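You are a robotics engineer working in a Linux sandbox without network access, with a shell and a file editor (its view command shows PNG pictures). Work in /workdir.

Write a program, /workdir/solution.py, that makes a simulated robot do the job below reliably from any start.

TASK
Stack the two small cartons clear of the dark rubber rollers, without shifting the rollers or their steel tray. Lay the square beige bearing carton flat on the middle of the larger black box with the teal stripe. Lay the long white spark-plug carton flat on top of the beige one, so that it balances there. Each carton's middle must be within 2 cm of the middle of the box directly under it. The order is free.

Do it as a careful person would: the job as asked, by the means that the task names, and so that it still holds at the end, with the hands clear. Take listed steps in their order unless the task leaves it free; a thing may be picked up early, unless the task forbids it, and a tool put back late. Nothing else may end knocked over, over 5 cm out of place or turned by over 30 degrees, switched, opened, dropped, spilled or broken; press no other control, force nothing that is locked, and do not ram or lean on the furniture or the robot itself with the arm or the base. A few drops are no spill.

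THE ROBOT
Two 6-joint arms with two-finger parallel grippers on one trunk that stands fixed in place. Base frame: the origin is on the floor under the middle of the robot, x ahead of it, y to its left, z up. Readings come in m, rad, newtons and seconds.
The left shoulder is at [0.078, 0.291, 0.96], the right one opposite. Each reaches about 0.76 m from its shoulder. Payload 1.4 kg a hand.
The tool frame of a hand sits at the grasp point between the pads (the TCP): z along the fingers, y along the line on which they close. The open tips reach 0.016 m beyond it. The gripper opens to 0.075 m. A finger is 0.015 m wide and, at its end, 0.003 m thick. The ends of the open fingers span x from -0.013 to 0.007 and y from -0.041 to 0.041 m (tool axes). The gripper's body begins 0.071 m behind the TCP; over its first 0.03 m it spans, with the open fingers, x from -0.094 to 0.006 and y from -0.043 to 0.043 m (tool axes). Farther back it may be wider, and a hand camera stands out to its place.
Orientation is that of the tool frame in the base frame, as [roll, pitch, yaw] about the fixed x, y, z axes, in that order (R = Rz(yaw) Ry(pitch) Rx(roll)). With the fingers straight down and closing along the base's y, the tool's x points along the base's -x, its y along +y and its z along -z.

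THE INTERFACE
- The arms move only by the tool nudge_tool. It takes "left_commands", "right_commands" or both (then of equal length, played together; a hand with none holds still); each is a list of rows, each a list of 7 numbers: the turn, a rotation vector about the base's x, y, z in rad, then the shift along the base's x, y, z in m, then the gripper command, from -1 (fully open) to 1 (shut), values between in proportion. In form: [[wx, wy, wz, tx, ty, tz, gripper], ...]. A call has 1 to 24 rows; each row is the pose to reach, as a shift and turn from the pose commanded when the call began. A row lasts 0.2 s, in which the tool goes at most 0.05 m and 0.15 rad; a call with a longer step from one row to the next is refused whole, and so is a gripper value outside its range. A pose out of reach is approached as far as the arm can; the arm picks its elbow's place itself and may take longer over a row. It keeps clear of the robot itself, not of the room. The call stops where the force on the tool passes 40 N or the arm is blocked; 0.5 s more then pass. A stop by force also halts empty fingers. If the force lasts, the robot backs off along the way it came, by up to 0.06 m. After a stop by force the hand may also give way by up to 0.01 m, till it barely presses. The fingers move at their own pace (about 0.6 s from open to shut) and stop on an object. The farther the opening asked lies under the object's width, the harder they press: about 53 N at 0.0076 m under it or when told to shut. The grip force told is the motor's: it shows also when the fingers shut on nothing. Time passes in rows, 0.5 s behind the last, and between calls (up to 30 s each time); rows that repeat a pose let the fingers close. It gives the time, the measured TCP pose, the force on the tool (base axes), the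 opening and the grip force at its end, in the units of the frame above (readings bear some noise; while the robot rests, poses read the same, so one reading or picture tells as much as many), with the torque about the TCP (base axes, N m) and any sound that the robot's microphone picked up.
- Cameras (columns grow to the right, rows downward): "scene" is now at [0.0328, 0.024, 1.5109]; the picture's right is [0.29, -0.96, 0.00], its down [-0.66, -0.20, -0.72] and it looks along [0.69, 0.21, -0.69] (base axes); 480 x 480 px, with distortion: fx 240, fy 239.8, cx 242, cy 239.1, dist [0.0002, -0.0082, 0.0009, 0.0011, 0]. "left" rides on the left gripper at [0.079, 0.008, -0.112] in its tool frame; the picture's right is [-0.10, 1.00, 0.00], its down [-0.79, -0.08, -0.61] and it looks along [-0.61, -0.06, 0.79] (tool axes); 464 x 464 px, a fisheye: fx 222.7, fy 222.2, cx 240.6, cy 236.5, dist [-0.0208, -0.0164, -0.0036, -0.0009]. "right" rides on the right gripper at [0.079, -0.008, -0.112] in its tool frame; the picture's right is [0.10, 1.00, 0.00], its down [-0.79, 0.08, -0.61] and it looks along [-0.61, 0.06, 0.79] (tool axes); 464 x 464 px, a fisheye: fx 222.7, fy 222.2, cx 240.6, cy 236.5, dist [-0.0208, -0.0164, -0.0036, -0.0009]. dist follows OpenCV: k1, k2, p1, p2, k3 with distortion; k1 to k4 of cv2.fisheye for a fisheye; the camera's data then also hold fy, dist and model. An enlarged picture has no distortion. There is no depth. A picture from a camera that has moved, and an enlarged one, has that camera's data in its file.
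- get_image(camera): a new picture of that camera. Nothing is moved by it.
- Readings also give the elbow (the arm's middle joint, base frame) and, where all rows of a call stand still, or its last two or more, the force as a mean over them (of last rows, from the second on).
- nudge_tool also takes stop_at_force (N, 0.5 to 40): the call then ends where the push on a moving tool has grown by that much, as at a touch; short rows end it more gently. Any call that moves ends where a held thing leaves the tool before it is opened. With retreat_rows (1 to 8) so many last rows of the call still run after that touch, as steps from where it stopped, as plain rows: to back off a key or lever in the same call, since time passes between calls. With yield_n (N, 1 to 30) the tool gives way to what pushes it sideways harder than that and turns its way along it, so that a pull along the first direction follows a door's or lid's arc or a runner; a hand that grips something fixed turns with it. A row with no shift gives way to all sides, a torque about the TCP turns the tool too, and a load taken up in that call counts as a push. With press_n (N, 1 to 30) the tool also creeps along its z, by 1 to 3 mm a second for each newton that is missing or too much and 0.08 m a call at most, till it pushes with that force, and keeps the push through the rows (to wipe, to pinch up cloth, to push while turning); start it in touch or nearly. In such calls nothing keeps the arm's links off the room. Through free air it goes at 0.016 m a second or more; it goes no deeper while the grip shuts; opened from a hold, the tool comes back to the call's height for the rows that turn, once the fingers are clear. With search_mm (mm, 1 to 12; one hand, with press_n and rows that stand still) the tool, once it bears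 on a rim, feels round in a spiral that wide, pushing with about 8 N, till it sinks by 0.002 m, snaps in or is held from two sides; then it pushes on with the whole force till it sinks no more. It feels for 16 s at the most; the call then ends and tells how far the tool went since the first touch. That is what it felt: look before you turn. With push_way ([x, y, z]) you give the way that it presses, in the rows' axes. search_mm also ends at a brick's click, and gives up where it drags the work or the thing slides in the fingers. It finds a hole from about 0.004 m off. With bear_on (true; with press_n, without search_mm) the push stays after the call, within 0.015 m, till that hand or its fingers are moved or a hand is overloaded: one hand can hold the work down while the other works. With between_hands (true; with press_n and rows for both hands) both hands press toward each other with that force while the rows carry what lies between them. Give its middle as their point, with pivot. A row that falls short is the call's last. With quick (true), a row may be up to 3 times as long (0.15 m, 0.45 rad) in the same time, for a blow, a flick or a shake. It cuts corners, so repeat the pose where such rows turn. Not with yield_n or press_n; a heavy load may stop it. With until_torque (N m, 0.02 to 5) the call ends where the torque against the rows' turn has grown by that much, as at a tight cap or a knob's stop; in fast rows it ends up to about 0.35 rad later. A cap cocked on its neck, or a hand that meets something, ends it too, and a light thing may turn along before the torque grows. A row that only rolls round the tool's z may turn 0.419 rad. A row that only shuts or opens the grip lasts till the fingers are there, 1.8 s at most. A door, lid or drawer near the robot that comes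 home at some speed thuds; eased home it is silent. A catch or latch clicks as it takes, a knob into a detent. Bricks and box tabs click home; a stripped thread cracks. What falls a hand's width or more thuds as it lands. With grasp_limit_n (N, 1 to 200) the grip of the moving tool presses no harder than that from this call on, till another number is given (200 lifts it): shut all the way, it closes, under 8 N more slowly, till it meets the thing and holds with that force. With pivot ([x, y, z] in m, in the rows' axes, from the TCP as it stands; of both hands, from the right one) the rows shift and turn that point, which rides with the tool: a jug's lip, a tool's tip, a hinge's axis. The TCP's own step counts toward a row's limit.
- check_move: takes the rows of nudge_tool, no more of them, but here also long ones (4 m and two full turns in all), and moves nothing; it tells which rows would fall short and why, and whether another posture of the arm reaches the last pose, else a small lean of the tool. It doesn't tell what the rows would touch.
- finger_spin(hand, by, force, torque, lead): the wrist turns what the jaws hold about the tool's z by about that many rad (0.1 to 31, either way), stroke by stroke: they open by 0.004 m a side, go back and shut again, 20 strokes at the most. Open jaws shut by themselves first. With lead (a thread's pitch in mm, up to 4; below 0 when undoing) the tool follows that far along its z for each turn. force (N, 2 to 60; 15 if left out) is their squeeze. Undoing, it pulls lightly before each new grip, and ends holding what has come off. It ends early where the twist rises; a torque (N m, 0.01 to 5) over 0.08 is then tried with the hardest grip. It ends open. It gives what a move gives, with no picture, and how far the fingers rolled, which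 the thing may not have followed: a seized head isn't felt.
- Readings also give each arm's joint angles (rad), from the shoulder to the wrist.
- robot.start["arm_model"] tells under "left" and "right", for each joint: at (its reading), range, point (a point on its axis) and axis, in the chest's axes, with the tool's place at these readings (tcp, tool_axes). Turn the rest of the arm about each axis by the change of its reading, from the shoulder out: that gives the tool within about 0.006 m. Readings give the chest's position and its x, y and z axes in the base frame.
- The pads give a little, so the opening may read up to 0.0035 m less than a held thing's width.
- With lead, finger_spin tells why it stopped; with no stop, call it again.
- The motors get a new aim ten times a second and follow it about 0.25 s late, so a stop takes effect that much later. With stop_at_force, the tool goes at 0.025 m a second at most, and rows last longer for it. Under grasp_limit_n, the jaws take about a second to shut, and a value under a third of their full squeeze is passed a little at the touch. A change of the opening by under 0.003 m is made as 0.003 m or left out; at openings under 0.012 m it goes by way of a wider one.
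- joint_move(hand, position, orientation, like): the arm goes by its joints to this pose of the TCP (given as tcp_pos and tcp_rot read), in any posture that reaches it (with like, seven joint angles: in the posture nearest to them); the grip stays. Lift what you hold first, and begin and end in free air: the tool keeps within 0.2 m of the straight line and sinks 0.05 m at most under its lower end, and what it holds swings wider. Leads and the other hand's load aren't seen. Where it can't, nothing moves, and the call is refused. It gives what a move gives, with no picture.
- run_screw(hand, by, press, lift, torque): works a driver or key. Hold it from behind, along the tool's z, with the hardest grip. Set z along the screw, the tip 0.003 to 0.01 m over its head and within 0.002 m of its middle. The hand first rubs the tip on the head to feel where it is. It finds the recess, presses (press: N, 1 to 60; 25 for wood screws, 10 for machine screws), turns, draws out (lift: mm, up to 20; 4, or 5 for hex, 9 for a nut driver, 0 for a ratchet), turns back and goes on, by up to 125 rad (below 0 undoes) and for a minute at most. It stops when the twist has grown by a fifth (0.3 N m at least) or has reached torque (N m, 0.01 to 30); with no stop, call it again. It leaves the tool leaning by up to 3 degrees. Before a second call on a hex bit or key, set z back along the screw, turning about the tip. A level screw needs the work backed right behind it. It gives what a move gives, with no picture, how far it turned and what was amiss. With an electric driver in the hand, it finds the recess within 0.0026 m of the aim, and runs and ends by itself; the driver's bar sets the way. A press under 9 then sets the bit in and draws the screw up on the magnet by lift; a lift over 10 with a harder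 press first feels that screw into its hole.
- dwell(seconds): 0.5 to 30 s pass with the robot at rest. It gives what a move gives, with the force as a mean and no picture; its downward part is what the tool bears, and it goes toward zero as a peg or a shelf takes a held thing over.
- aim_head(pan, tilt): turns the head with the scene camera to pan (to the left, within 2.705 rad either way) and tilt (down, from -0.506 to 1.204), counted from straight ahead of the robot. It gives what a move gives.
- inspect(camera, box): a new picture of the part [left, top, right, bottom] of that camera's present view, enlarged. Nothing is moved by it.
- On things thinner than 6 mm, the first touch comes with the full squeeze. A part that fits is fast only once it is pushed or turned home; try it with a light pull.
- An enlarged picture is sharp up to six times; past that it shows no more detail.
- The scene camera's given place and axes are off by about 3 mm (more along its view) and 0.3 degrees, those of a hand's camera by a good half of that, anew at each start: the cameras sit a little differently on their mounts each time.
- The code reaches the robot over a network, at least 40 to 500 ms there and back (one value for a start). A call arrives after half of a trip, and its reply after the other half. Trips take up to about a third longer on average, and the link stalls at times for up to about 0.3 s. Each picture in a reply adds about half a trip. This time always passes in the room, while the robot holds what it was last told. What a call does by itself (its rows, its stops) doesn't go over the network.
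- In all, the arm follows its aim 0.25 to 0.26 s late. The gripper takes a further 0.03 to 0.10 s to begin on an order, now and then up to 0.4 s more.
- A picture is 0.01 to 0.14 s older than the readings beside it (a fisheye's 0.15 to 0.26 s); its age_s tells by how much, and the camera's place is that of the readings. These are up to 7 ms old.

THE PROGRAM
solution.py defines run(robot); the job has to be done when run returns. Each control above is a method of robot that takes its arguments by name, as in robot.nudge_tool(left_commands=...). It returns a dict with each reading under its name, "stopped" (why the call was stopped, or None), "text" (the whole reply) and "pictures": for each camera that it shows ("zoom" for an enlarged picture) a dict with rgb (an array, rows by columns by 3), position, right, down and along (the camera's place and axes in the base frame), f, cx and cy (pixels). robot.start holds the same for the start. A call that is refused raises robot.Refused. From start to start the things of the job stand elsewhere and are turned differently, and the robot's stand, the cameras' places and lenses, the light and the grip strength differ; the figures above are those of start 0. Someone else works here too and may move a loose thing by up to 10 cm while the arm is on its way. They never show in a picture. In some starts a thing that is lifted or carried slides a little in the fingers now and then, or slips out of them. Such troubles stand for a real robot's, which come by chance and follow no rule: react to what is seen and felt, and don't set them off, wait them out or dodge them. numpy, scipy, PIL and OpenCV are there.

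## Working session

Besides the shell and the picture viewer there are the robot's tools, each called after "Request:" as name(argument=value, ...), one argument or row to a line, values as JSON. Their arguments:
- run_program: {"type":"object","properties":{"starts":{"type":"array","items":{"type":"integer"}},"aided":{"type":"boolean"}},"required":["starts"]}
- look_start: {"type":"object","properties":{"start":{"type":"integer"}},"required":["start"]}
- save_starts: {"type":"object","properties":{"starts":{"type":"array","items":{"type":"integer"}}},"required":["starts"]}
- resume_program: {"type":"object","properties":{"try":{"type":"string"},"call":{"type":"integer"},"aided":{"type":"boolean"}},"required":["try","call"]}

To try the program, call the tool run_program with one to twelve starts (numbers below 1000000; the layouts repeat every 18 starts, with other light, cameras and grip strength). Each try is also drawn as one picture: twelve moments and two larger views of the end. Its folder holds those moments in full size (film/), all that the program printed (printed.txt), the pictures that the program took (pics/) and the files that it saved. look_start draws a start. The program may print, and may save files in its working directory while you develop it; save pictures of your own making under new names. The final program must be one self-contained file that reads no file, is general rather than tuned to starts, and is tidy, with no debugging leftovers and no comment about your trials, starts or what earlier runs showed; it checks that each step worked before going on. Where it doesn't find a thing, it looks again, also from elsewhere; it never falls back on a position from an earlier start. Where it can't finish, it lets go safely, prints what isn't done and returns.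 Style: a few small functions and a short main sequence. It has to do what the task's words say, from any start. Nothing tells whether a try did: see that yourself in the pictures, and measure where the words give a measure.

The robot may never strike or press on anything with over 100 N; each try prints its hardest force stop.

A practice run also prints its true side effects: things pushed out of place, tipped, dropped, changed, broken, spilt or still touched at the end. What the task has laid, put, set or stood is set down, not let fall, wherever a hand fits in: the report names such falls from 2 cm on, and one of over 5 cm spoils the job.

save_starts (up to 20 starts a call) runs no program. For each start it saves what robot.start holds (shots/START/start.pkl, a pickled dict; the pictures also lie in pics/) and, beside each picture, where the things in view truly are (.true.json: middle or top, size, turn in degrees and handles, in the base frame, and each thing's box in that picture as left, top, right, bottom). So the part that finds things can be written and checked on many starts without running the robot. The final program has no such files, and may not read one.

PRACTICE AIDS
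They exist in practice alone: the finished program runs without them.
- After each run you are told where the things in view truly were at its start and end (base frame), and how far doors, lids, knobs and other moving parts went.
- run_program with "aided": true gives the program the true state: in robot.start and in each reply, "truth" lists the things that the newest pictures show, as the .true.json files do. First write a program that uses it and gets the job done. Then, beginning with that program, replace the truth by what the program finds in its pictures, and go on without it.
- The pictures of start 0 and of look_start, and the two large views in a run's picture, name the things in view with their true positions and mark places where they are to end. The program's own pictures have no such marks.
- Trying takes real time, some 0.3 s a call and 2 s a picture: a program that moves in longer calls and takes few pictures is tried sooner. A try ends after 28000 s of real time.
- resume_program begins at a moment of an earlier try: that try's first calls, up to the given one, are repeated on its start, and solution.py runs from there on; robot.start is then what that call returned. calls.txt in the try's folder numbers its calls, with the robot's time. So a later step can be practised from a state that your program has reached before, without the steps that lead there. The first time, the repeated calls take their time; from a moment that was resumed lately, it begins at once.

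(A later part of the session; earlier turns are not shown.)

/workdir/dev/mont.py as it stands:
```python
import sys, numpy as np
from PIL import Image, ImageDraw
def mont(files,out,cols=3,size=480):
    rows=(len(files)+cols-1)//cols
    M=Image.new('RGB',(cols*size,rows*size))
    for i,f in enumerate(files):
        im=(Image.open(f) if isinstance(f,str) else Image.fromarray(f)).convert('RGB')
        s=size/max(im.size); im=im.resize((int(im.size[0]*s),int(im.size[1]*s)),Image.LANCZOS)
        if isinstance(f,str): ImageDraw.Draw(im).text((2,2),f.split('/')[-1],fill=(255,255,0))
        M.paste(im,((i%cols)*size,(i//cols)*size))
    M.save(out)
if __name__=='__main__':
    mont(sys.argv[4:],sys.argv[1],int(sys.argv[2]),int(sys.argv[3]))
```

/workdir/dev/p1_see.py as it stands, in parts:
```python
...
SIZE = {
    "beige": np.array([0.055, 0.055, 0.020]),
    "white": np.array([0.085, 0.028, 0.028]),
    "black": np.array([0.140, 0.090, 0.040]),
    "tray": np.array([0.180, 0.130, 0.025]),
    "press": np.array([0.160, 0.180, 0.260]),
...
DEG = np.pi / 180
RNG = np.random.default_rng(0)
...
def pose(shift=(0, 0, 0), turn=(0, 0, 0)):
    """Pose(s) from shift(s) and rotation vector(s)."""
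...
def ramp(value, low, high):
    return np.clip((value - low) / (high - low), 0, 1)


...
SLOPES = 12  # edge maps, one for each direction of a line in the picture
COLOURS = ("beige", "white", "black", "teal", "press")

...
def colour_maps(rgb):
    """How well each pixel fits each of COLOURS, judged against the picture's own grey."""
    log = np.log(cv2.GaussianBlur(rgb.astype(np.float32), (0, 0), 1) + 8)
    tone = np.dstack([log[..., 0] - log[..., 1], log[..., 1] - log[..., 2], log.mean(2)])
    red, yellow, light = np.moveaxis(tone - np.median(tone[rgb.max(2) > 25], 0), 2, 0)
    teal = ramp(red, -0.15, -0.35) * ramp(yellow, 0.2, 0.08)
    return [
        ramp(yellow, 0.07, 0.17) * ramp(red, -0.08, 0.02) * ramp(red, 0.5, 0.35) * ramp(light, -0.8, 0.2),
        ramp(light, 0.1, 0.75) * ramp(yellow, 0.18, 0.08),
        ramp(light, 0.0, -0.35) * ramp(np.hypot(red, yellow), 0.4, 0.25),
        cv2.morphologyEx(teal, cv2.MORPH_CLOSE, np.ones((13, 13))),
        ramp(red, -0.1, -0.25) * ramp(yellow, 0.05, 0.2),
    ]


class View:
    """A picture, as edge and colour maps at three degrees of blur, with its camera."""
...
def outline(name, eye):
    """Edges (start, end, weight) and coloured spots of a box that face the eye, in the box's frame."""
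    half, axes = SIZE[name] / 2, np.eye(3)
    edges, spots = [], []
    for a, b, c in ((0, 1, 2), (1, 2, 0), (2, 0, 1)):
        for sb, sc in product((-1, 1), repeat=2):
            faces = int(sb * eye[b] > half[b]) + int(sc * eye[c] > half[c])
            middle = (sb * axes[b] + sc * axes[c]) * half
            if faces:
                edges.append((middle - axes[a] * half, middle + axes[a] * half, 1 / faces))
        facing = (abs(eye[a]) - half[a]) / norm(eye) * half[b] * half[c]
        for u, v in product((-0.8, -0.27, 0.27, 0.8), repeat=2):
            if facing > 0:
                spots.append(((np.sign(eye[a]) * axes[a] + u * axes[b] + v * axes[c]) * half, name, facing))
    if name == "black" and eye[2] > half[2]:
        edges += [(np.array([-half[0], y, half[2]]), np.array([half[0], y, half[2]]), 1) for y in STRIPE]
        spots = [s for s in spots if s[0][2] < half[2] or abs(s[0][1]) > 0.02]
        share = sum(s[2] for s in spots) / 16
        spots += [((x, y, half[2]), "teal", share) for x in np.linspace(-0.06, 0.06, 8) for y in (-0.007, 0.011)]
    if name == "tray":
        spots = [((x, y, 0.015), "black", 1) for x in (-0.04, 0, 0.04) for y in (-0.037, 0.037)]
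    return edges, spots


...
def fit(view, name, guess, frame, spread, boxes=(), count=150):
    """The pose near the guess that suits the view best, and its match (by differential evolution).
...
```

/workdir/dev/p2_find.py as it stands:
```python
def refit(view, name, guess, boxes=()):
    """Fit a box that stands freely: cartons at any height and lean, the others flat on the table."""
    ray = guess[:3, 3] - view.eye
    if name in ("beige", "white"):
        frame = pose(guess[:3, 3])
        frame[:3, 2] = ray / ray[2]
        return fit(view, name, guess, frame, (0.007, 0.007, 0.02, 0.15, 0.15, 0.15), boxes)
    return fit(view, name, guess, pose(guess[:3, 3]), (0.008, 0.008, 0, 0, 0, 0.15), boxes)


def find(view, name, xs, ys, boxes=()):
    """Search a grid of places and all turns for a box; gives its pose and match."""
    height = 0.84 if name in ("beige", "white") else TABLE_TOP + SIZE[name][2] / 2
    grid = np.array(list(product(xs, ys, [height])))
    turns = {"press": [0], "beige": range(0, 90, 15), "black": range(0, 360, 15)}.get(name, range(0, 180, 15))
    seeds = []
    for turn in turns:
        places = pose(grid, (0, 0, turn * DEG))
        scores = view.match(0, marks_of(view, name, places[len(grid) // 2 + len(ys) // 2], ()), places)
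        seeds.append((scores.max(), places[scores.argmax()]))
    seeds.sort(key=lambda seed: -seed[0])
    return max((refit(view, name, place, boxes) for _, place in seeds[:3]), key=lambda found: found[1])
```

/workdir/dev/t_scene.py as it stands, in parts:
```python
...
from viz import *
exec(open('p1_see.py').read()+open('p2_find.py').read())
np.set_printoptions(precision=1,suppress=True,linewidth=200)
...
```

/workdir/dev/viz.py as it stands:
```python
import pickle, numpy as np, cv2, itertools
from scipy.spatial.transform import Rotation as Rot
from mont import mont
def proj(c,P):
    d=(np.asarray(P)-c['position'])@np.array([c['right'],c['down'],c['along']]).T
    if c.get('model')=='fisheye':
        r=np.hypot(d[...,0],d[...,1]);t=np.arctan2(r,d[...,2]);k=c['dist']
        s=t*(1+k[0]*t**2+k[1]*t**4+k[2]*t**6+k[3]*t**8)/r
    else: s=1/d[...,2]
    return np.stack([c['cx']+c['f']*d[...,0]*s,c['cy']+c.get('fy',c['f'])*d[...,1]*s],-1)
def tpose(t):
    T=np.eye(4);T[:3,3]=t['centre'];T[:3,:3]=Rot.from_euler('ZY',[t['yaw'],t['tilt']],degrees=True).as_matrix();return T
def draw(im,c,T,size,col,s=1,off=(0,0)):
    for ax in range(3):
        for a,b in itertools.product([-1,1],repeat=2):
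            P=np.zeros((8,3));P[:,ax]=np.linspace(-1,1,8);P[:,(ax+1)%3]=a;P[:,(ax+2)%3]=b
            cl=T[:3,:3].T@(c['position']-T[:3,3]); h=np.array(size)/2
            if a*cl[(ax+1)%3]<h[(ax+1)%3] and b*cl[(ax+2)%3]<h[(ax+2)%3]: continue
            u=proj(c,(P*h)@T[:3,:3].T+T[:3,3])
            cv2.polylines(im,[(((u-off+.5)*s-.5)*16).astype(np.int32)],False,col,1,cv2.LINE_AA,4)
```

View /tmp/m.png

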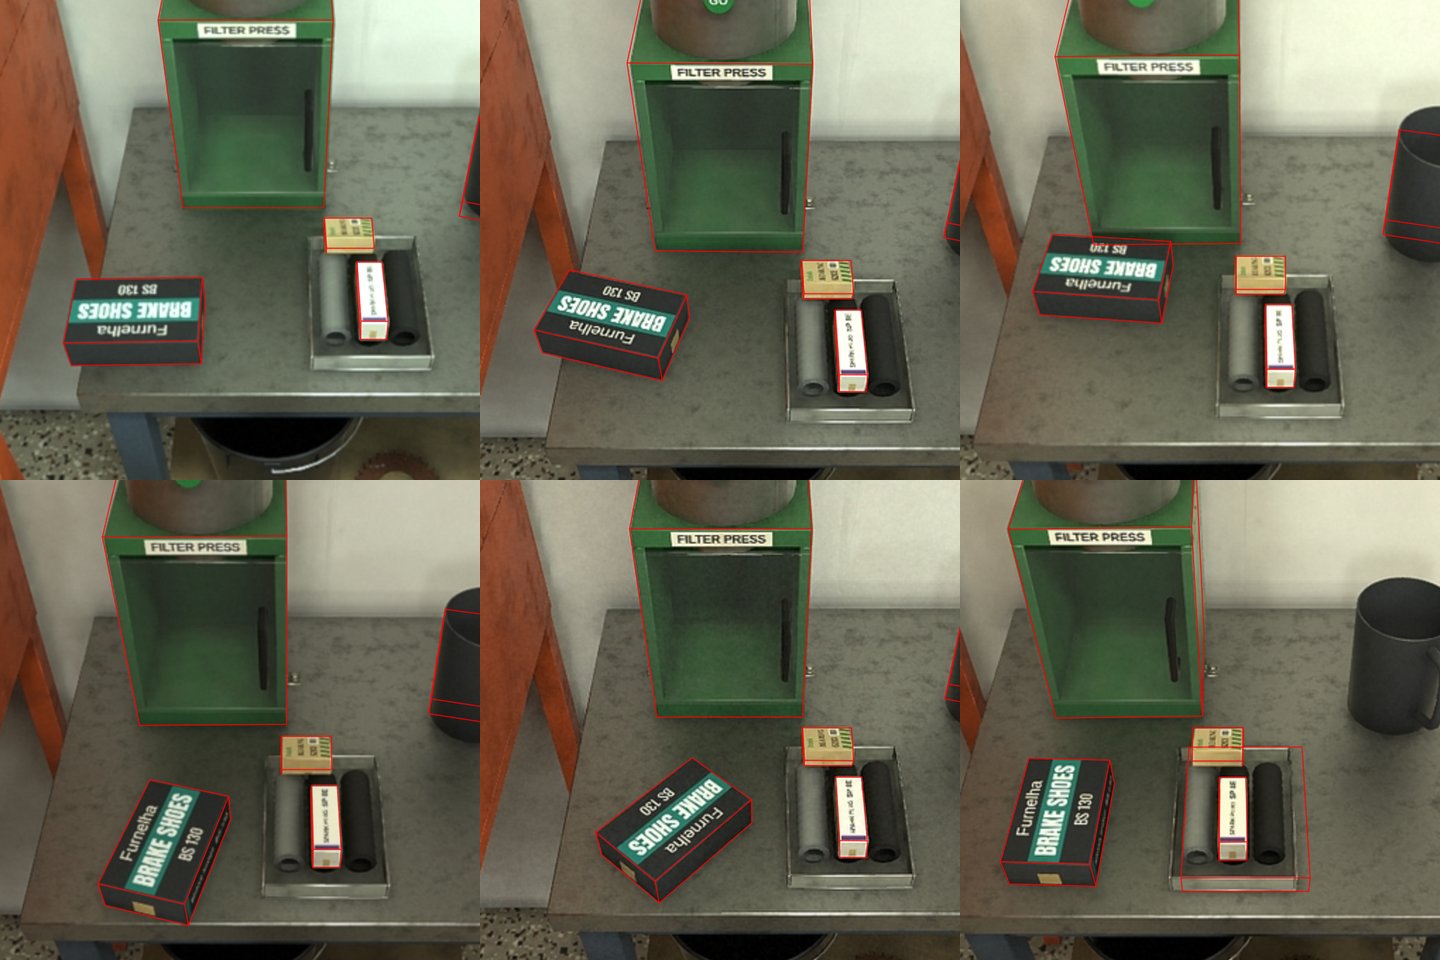

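```bash
cd /workdir/dev; python3 - <<'E'
s=open('p1_see.py').read()
s=s.replace('COLOURS = ("beige", "white", "black", "teal", "press")','COLOURS = ("beige", "white", "black", "teal", "press", "grey")')
s=s.replace('''ramp(yellow, 0.05, 0.2),
    ]''','''ramp(yellow, 0.05, 0.2),
        ramp(abs(light), 0.5, 0.25) * ramp(np.hypot(red, yellow), 0.2, 0.1),
    ]''')
s=s.replace('''        spots = [((x, y, 0.015), "black", 1) for x in (-0.04, 0, 0.04) for y in (-0.037, 0.037)]
''','''        spots = [((x, y, 0.02), "black", 1) for x in (-0.05, -0.02, 0.02, 0.05) for y in (-0.045, -0.03)]
        spots += [((x, y, -0.01), "grey", 1) for x in (-0.11, 0.11) for y in (-0.08, 0, 0.08)]
''')
open('p1_see.py','w').write(s)
s=open('p2_find.py').read()
s=s.replace('''    ray = guess[:3, 3] - view.eye
''','').replace('''        frame = pose(guess[:3, 3])
        frame[:3, 2] = ray / ray[2]
        return fit(view, name, guess, frame, (0.007, 0.007, 0.02, 0.15, 0.15, 0.15), boxes)''','''        frame = pose(guess[:3, 3])
        frame[:3, :3] = view.axes
        return fit(view, name, guess, frame, (0.007, 0.007, 0.025, 0.15, 0.15, 0.15), boxes)''').replace('"black": range(0, 360, 15)}.get(name, range(0, 180, 15))','"white": range(0, 180, 15)}.get(name, range(0, 360, 15))')
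open('p2_find.py','w').write(s)
E
python3 t_scene.py
```

```text
3 press [12.5  0.   0. ] 0.59 0.45 0.05
   white [-6.3 -1.  14.8] [-1.4  2.3 -4.7] 0.82 0.45 | [-1.9 -1.3  8.7] [-0.2  2.2 -0.2] 0.84
   beige [ 1.3 -2.5  5.4] [88.1  2.1 20.7] 0.72 0.25 | [11.1 -3.5 -4.3] [89.1  1.3 19.9] 0.73
   black [ 6.3 -0.8  0. ] [90.9  0.   0. ] 0.67 0.71 | [ 5.9 -1.2  0. ] [90.9  0.   0. ] 0.65
   tray [ 6.5 -2.3  0. ] [-0.5  0.   0. ] 0.57 0.4 | 
20 press [-15.2   2.2   0. ] 0.55 0.34 0.05
   white [-9.9  1.6 -1.1] [-0.8  2.3 -4.9] 0.82 0.38 | [-10.7   2.4  -1.3] [-0.2  2.9 -0.2] 0.82
   beige [-9.1  1.6 -2.9] [88.3  2.1 21.1] 0.71 0.26 | [ -0.3   0.4 -13.3] [88.8  1.6 20.4] 0.71
   black [-11.3   1.1   0. ] [74.6  0.   0. ] 0.63 0.68 | [-11.6  -0.2   0. ] [74.7  0.   0. ] 0.6
   tray [-10.2   3.7   0. ] [-3.3  0.   0. ] 0.48 0.47 | 
41 press [-3.   7.2  0. ] 0.55 0.37 0.06
   white [-14.5   5.6  12. ] [-0.7  4.  -0.9] 0.86 0.37 | [-10.4   4.9   6.3] [-0.4  2.9 -1.1] 0.86
   beige [-4.8  5.1 -1. ] [ 0.7 20.9  0.5] 0.73 0.26 | [ 1.7  5.1 -8.2] [ 0.3 20.2  0.1] 0.74
   black [-5.2  5.3  0. ] [85.  0.  0.] 0.64 0.73 | [-5.2  5.   0. ] [84.8  0.   0. ] 0.65
   tray [-4.1  8.3  0. ] [-0.3  0.   0. ] 0.53 0.42 | 
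62 press [-3.9 -1.4  0. ] 0.59 0.36 0.05
   white [-14.4  -0.9  12.1] [-0.8  4.  -1.2] 0.87 0.56 | [-9.6 -1.8  4.9] [-0.6  2.8 -1.5] 0.85
   beige [-6.3 -1.9  0.8] [ 0.2 21.   0.2] 0.73 0.27 | [ 0.6 -2.4 -7.3] [-0.4 21.1 -0.4] 0.74
   black [-4.6 -2.2  0. ] [-15.2   0.    0. ] 0.68 0.72 | [-4.8 -2.5  0. ] [-15.   0.   0.] 0.66
   tray [-4.1  1.5  0. ] [-0.6  0.   0. ] 0.51 0.4 | 
83 press [8.8 3.6 0. ] 0.59 0.36 0.06
   white [ 7.   0.8 -0.8] [-1.   1.5 -4.9] 0.83 0.4 | [2.4 2.5 4.4] [-0.3  2.2 -0.4] 0.84
   beige [16.2  0.8 -9.7] [-0.7 19.1 -1.5] 0.68 0.26 | [ 16.6   0.5 -10.5] [-1.4 19.8 -2. ] 0.71
   black [6.1 2.6 0. ] [137.9   0.    0. ] 0.66 0.76 | [6.2 2.4 0. ] [138.   0.   0.] 0.62
   tray [7.3 1.1 0. ] [-0.1  0.   0. ] 0.54 0.47 | 
102 press [8.6 3.2 0. ] 0.56 0.38 0.06
   white [-1.7  1.2  8.9] [-0.1  1.5 -0.3] 0.84 0.41 | [-2.7  1.1  8.9] [-0.2  2.4 -0.1] 0.87
   beige [0.7 1.  6.4] [ 0.1 20.7  0.1] 0.75 0.25 | [ 5.8  1.  -0.7] [-0.6 20.5 -0.4] 0.74
   black [5.4 2.5 0. ] [-2.  0.  0.] 0.74 0.67 | [4.7 2.3 0. ] [-2.  0.  0.] 0.75
   tray [4.8 2.9 0. ] [-0.3  0.   0. ] 0.55 0.42 | 
```

```bash
cd /workdir/dev; cat > t_hand.py <<'E'
import sys,time
from viz import *
exec(open('p1_see.py').read()+open('p2_find.py').read())
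np.set_printoptions(precision=1,suppress=True,linewidth=200)
NM={'bearing box':'beige','spark plug box':'white','brake shoe box':'black','steel parts tray':'tray'}
ims=[]
for st in [3,20,41,62,83,102]:
    L=pickle.load(open(f'/workdir/runs/004_start{st}/log.pkl','rb'))
    T={NM[t['name']]:tpose(t) for t in L[0][2]['truth'] if t['name'] in NM}
    T['tray']=pose(T['white'][:3,3]+[.033,0,-.0375])
    off=pose(RNG.normal(size=3)*[.007,.003,.002])
    for tag,k,r in L:
        if tag=='pose': h=k; H=pose(r[h+'_tcp_pos'],Rot.from_euler('xyz',r[h+'_tcp_rot']).as_rotvec())
        elif tag.split()[0] in('spark','bear','black') and 'camera' in k and k['camera']!='scene':
            n={'spark':'white','bear':'beige','black':'black'}[tag.split()[0]]
            c=r['pictures'][h]; V=View(c); t0=time.time()
            boxes=[(H@pose((-.04,s*.05,-.03)),np.array([.095,.025,.09])) for s in(-1,1)]+[(off@T[m],SIZE[m]) for m in('white','beige','black') if m!=n]
            out=[]
            for rep in range(2):
                Q,s=fit(V,n,off@T[n],H,np.array([.009]*3+[.05]*3),boxes)
                D=inv(H)@T[n]@inv(Q)@H
                out.append(f'{D[:3,3]*1000} {Rot.from_matrix(D[:3,:3]).as_rotvec()/DEG} {s:.2f}')
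            print(st,h[0],tag.ljust(12),' | '.join(out))
            im=cv2.resize((255*(c['rgb']/255)**.7).astype(np.uint8),None,fx=1,fy=1); draw(im,c,Q,SIZE[n],(255,0,0),1)
            if n=='beige' or tag=='black hover': ims.append(im[:290,87:377])
mont(ims,'/tmp/m.png',5,290)
E
python3 t_hand.py
```

```text
3 r spark hover  [3.4 0.8 3.8] [ 0.1 -0.8  5. ] 0.80 | [3.4 0.8 4.1] [ 0.1 -0.8  5. ] 0.80
3 r spark near   [ 2.4 -0.5  3.5] [ 0.2 -0.3  4.8] 0.77 | [ 2.4 -0.4  3.6] [ 0.3 -0.4  4.7] 0.77
3 r bear high    [ 4.4 -1.4  0.4] [-1.4 -0.1  4.5] 0.67 | [ 4.4 -1.6  0.3] [-1.5  0.   4.2] 0.67
3 r bear hover   [ 4.7 -2.9 -1. ] [-1.9 -0.2  4.1] 0.66 | [ 4.5 -2.8 -0.9] [-1.8 -0.1  4.1] 0.66
3 l black high   [ 0.9 -1.4 -6.1] [ 0.3 -1.6 -0.1] 0.66 | [ 0.9 -1.5 -6.3] [ 0.3 -1.7 -0. ] 0.66
3 l black hover  [-2.  -2.  -5.2] [-0.3 -1.2 -0.1] 0.61 | [-2.  -2.1 -5.3] [-0.5 -1.2 -0.2] 0.61
20 r spark hover  [ 0.3 -1.6  8.3] [ 3.6 -0.3  1.3] 0.78 | [ 0.3 -1.7  8.2] [ 3.6 -0.3  1.2] 0.78
20 r spark near   [ 0.1 -0.9  7.1] [2.3 0.1 1.7] 0.74 | [ 0.1 -0.9  7.1] [2.4 0.  1.7] 0.74
20 r bear high    [ 8.1 -4.4 -0.2] [-1.1  1.   2.1] 0.52 | [ 7.9 -5.2 -0.5] [-1.6  1.4  2.1] 0.52
20 r bear hover   [ 4.7 -0.5  6.8] [ 0.9 -0.7  1.1] 0.50 | [ 4.7 -0.5  6.7] [ 0.9 -0.6  1.1] 0.50
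20 l black high   [ 6.4  3.7 -1.6] [-1.5  0.3  5.8] 0.71 | [ 6.5  2.9 -1.4] [-2.   0.2  5.7] 0.70
20 l black hover  [6.4 3.  0.1] [-1.8  0.7  5.5] 0.67 | [6.4 3.  0.1] [-1.8  0.7  5.5] 0.67
41 r spark hover  [0.6 1.8 1.4] [ 3.4 -1.4  0.7] 0.76 | [0.5 1.7 1.6] [ 3.3 -1.4  0.8] 0.76
41 r spark near   [0.7 1.9 0.7] [ 1.8 -1.   1. ] 0.74 | [0.7 1.9 0.8] [ 1.8 -1.   1. ] 0.74
41 r bear high    [ 4.4  1.6 -7.1] [1.2 0.7 1.3] 0.55 | [ 4.7  1.8 -7.2] [1.3 0.5 1.3] 0.54
41 r bear hover   [ 2.8  1.7 -3. ] [ 0.3 -0.9  0.2] 0.61 | [ 2.7  1.7 -3.3] [ 0.3 -0.7  0.1] 0.61
41 l black high   [10.6  2.1  3.3] [-2.7  2.3  4.1] 0.67 | [10.6  2.5  3.4] [-2.4  2.4  4.2] 0.67
41 l black hover  [12.7  2.4  5.3] [-3.3  2.9  4. ] 0.66 | [12.7  2.5  5.4] [-3.3  2.9  4.1] 0.66
41 l bear hover   [10.5  5.4  4.3] [-3.3  2.3  5.2] 0.61 | [10.2  5.3  4.5] [-3.4  2.6  5.1] 0.61
62 r spark hover  [ 3.7 -0.4  5.2] [ 4.9 -0.6  0.8] 0.74 | [ 3.7 -0.4  5.4] [ 4.8 -0.6  0.7] 0.74
62 r spark near   [ 3.8 -0.3  5.6] [ 3.5 -0.6  0.6] 0.73 | [ 3.8 -0.4  5.8] [ 3.1 -0.6  0.7] 0.73
62 r bear high    [16.1 -2.2 -5.9] [ 1.8 -2.2 -0.8] 0.52 | [16.3 -1.8 -5.3] [ 2.  -2.6 -0.9] 0.52
62 r bear hover   [ 8.  -0.9  0.6] [1.7 1.  0.3] 0.54 | [ 7.9 -0.9  0.6] [1.6 1.1 0.2] 0.54
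62 l black high   [ 1.8  0.3 -3.2] [-2.5 -0.7 -0.2] 0.63 | [ 1.9  0.1 -3.3] [-2.5 -0.7 -0.2] 0.63
62 l black hover  [ 1.4 -1.3 -1.4] [-3.1 -0.1  0.1] 0.59 | [ 1.4 -1.3 -1.4] [-3.1 -0.1  0.1] 0.59
62 l bear hover   [ 3.1 -3.3 -3.4] [-3.2  0.4  0.2] 0.70 | [ 3.  -3.2 -3.4] [-3.2  0.5  0.1] 0.70
83 r spark hover  [3.8 0.1 2.1] [ 1.5 -0.7  2.7] 0.77 | [3.8 0.  2.1] [ 1.5 -0.7  2.8] 0.77
83 r spark near   [ 3.5 -0.   1.7] [ 0.1 -0.2  2.7] 0.74 | [ 3.6 -0.1  1.7] [ 0.  -0.2  2.8] 0.74
83 r bear high    [ 3.5 -0.6 -0.3] [-1.4  1.8  2. ] 0.51 | [ 4.3 -0.7 -0.2] [-1.5  1.3  2.4] 0.51
83 r bear hover   [ 5.5 -2.1 -2.1] [-2.3  0.1  1.8] 0.53 | [ 4.9 -2.8 -2.5] [-2.8  1.2  1.7] 0.53
83 l black high   [ -4.2 -13.  -22.6] [ 1.1 -5.6 -0.5] 0.66 | [ -4.1 -13.2 -22.5] [ 1.1 -5.6 -0.5] 0.66
83 l black hover  [-11.1  -7.3 -26.9] [ 1.4 -6.  -1.3] 0.65 | [-11.1  -7.3 -26.9] [ 1.4 -6.  -1.3] 0.65
102 r spark hover  [  2.6  13.7 -10.4] [-1.7 -6.9  3.9] 0.76 | [  2.6  13.7 -10.3] [-1.7 -6.9  3.9] 0.76
102 r spark near   [ 3.5 15.1 -9.2] [-1.3 -6.5  2.7] 0.72 | [ 3.5 15.1 -9.2] [-1.3 -6.5  2.7] 0.72
102 r bear high    [-10.2  12.  -15.3] [-1.  -1.3  4.2] 0.31 | [ -9.9  11.5 -15.4] [-1.2 -1.5  4.2] 0.31
102 r bear hover   [-12.9   7.3  -6.3] [-3.1 -1.   5.9] 0.33 | [-11.7   7.5  -9. ] [-3.2 -1.4  6.1] 0.36
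102 l black high   [ 9.6  4.1 -1. ] [ 2.   1.4 -1.4] 0.66 | [ 9.6  4.2 -1.1] [ 2.   1.4 -1.4] 0.66
102 l black hover  [ 8.   5.  -0.3] [ 2.1  1.8 -1.8] 0.54 | [ 7.9  5.  -0.4] [ 2.1  1.8 -1.8] 0.54
102 l bear hover   [10.3  5.6 -2.8] [ 1.   1.3 -0.4] 0.64 | [10.5  5.6 -3. ] [ 1.1  1.1 -0.5] 0.64
```

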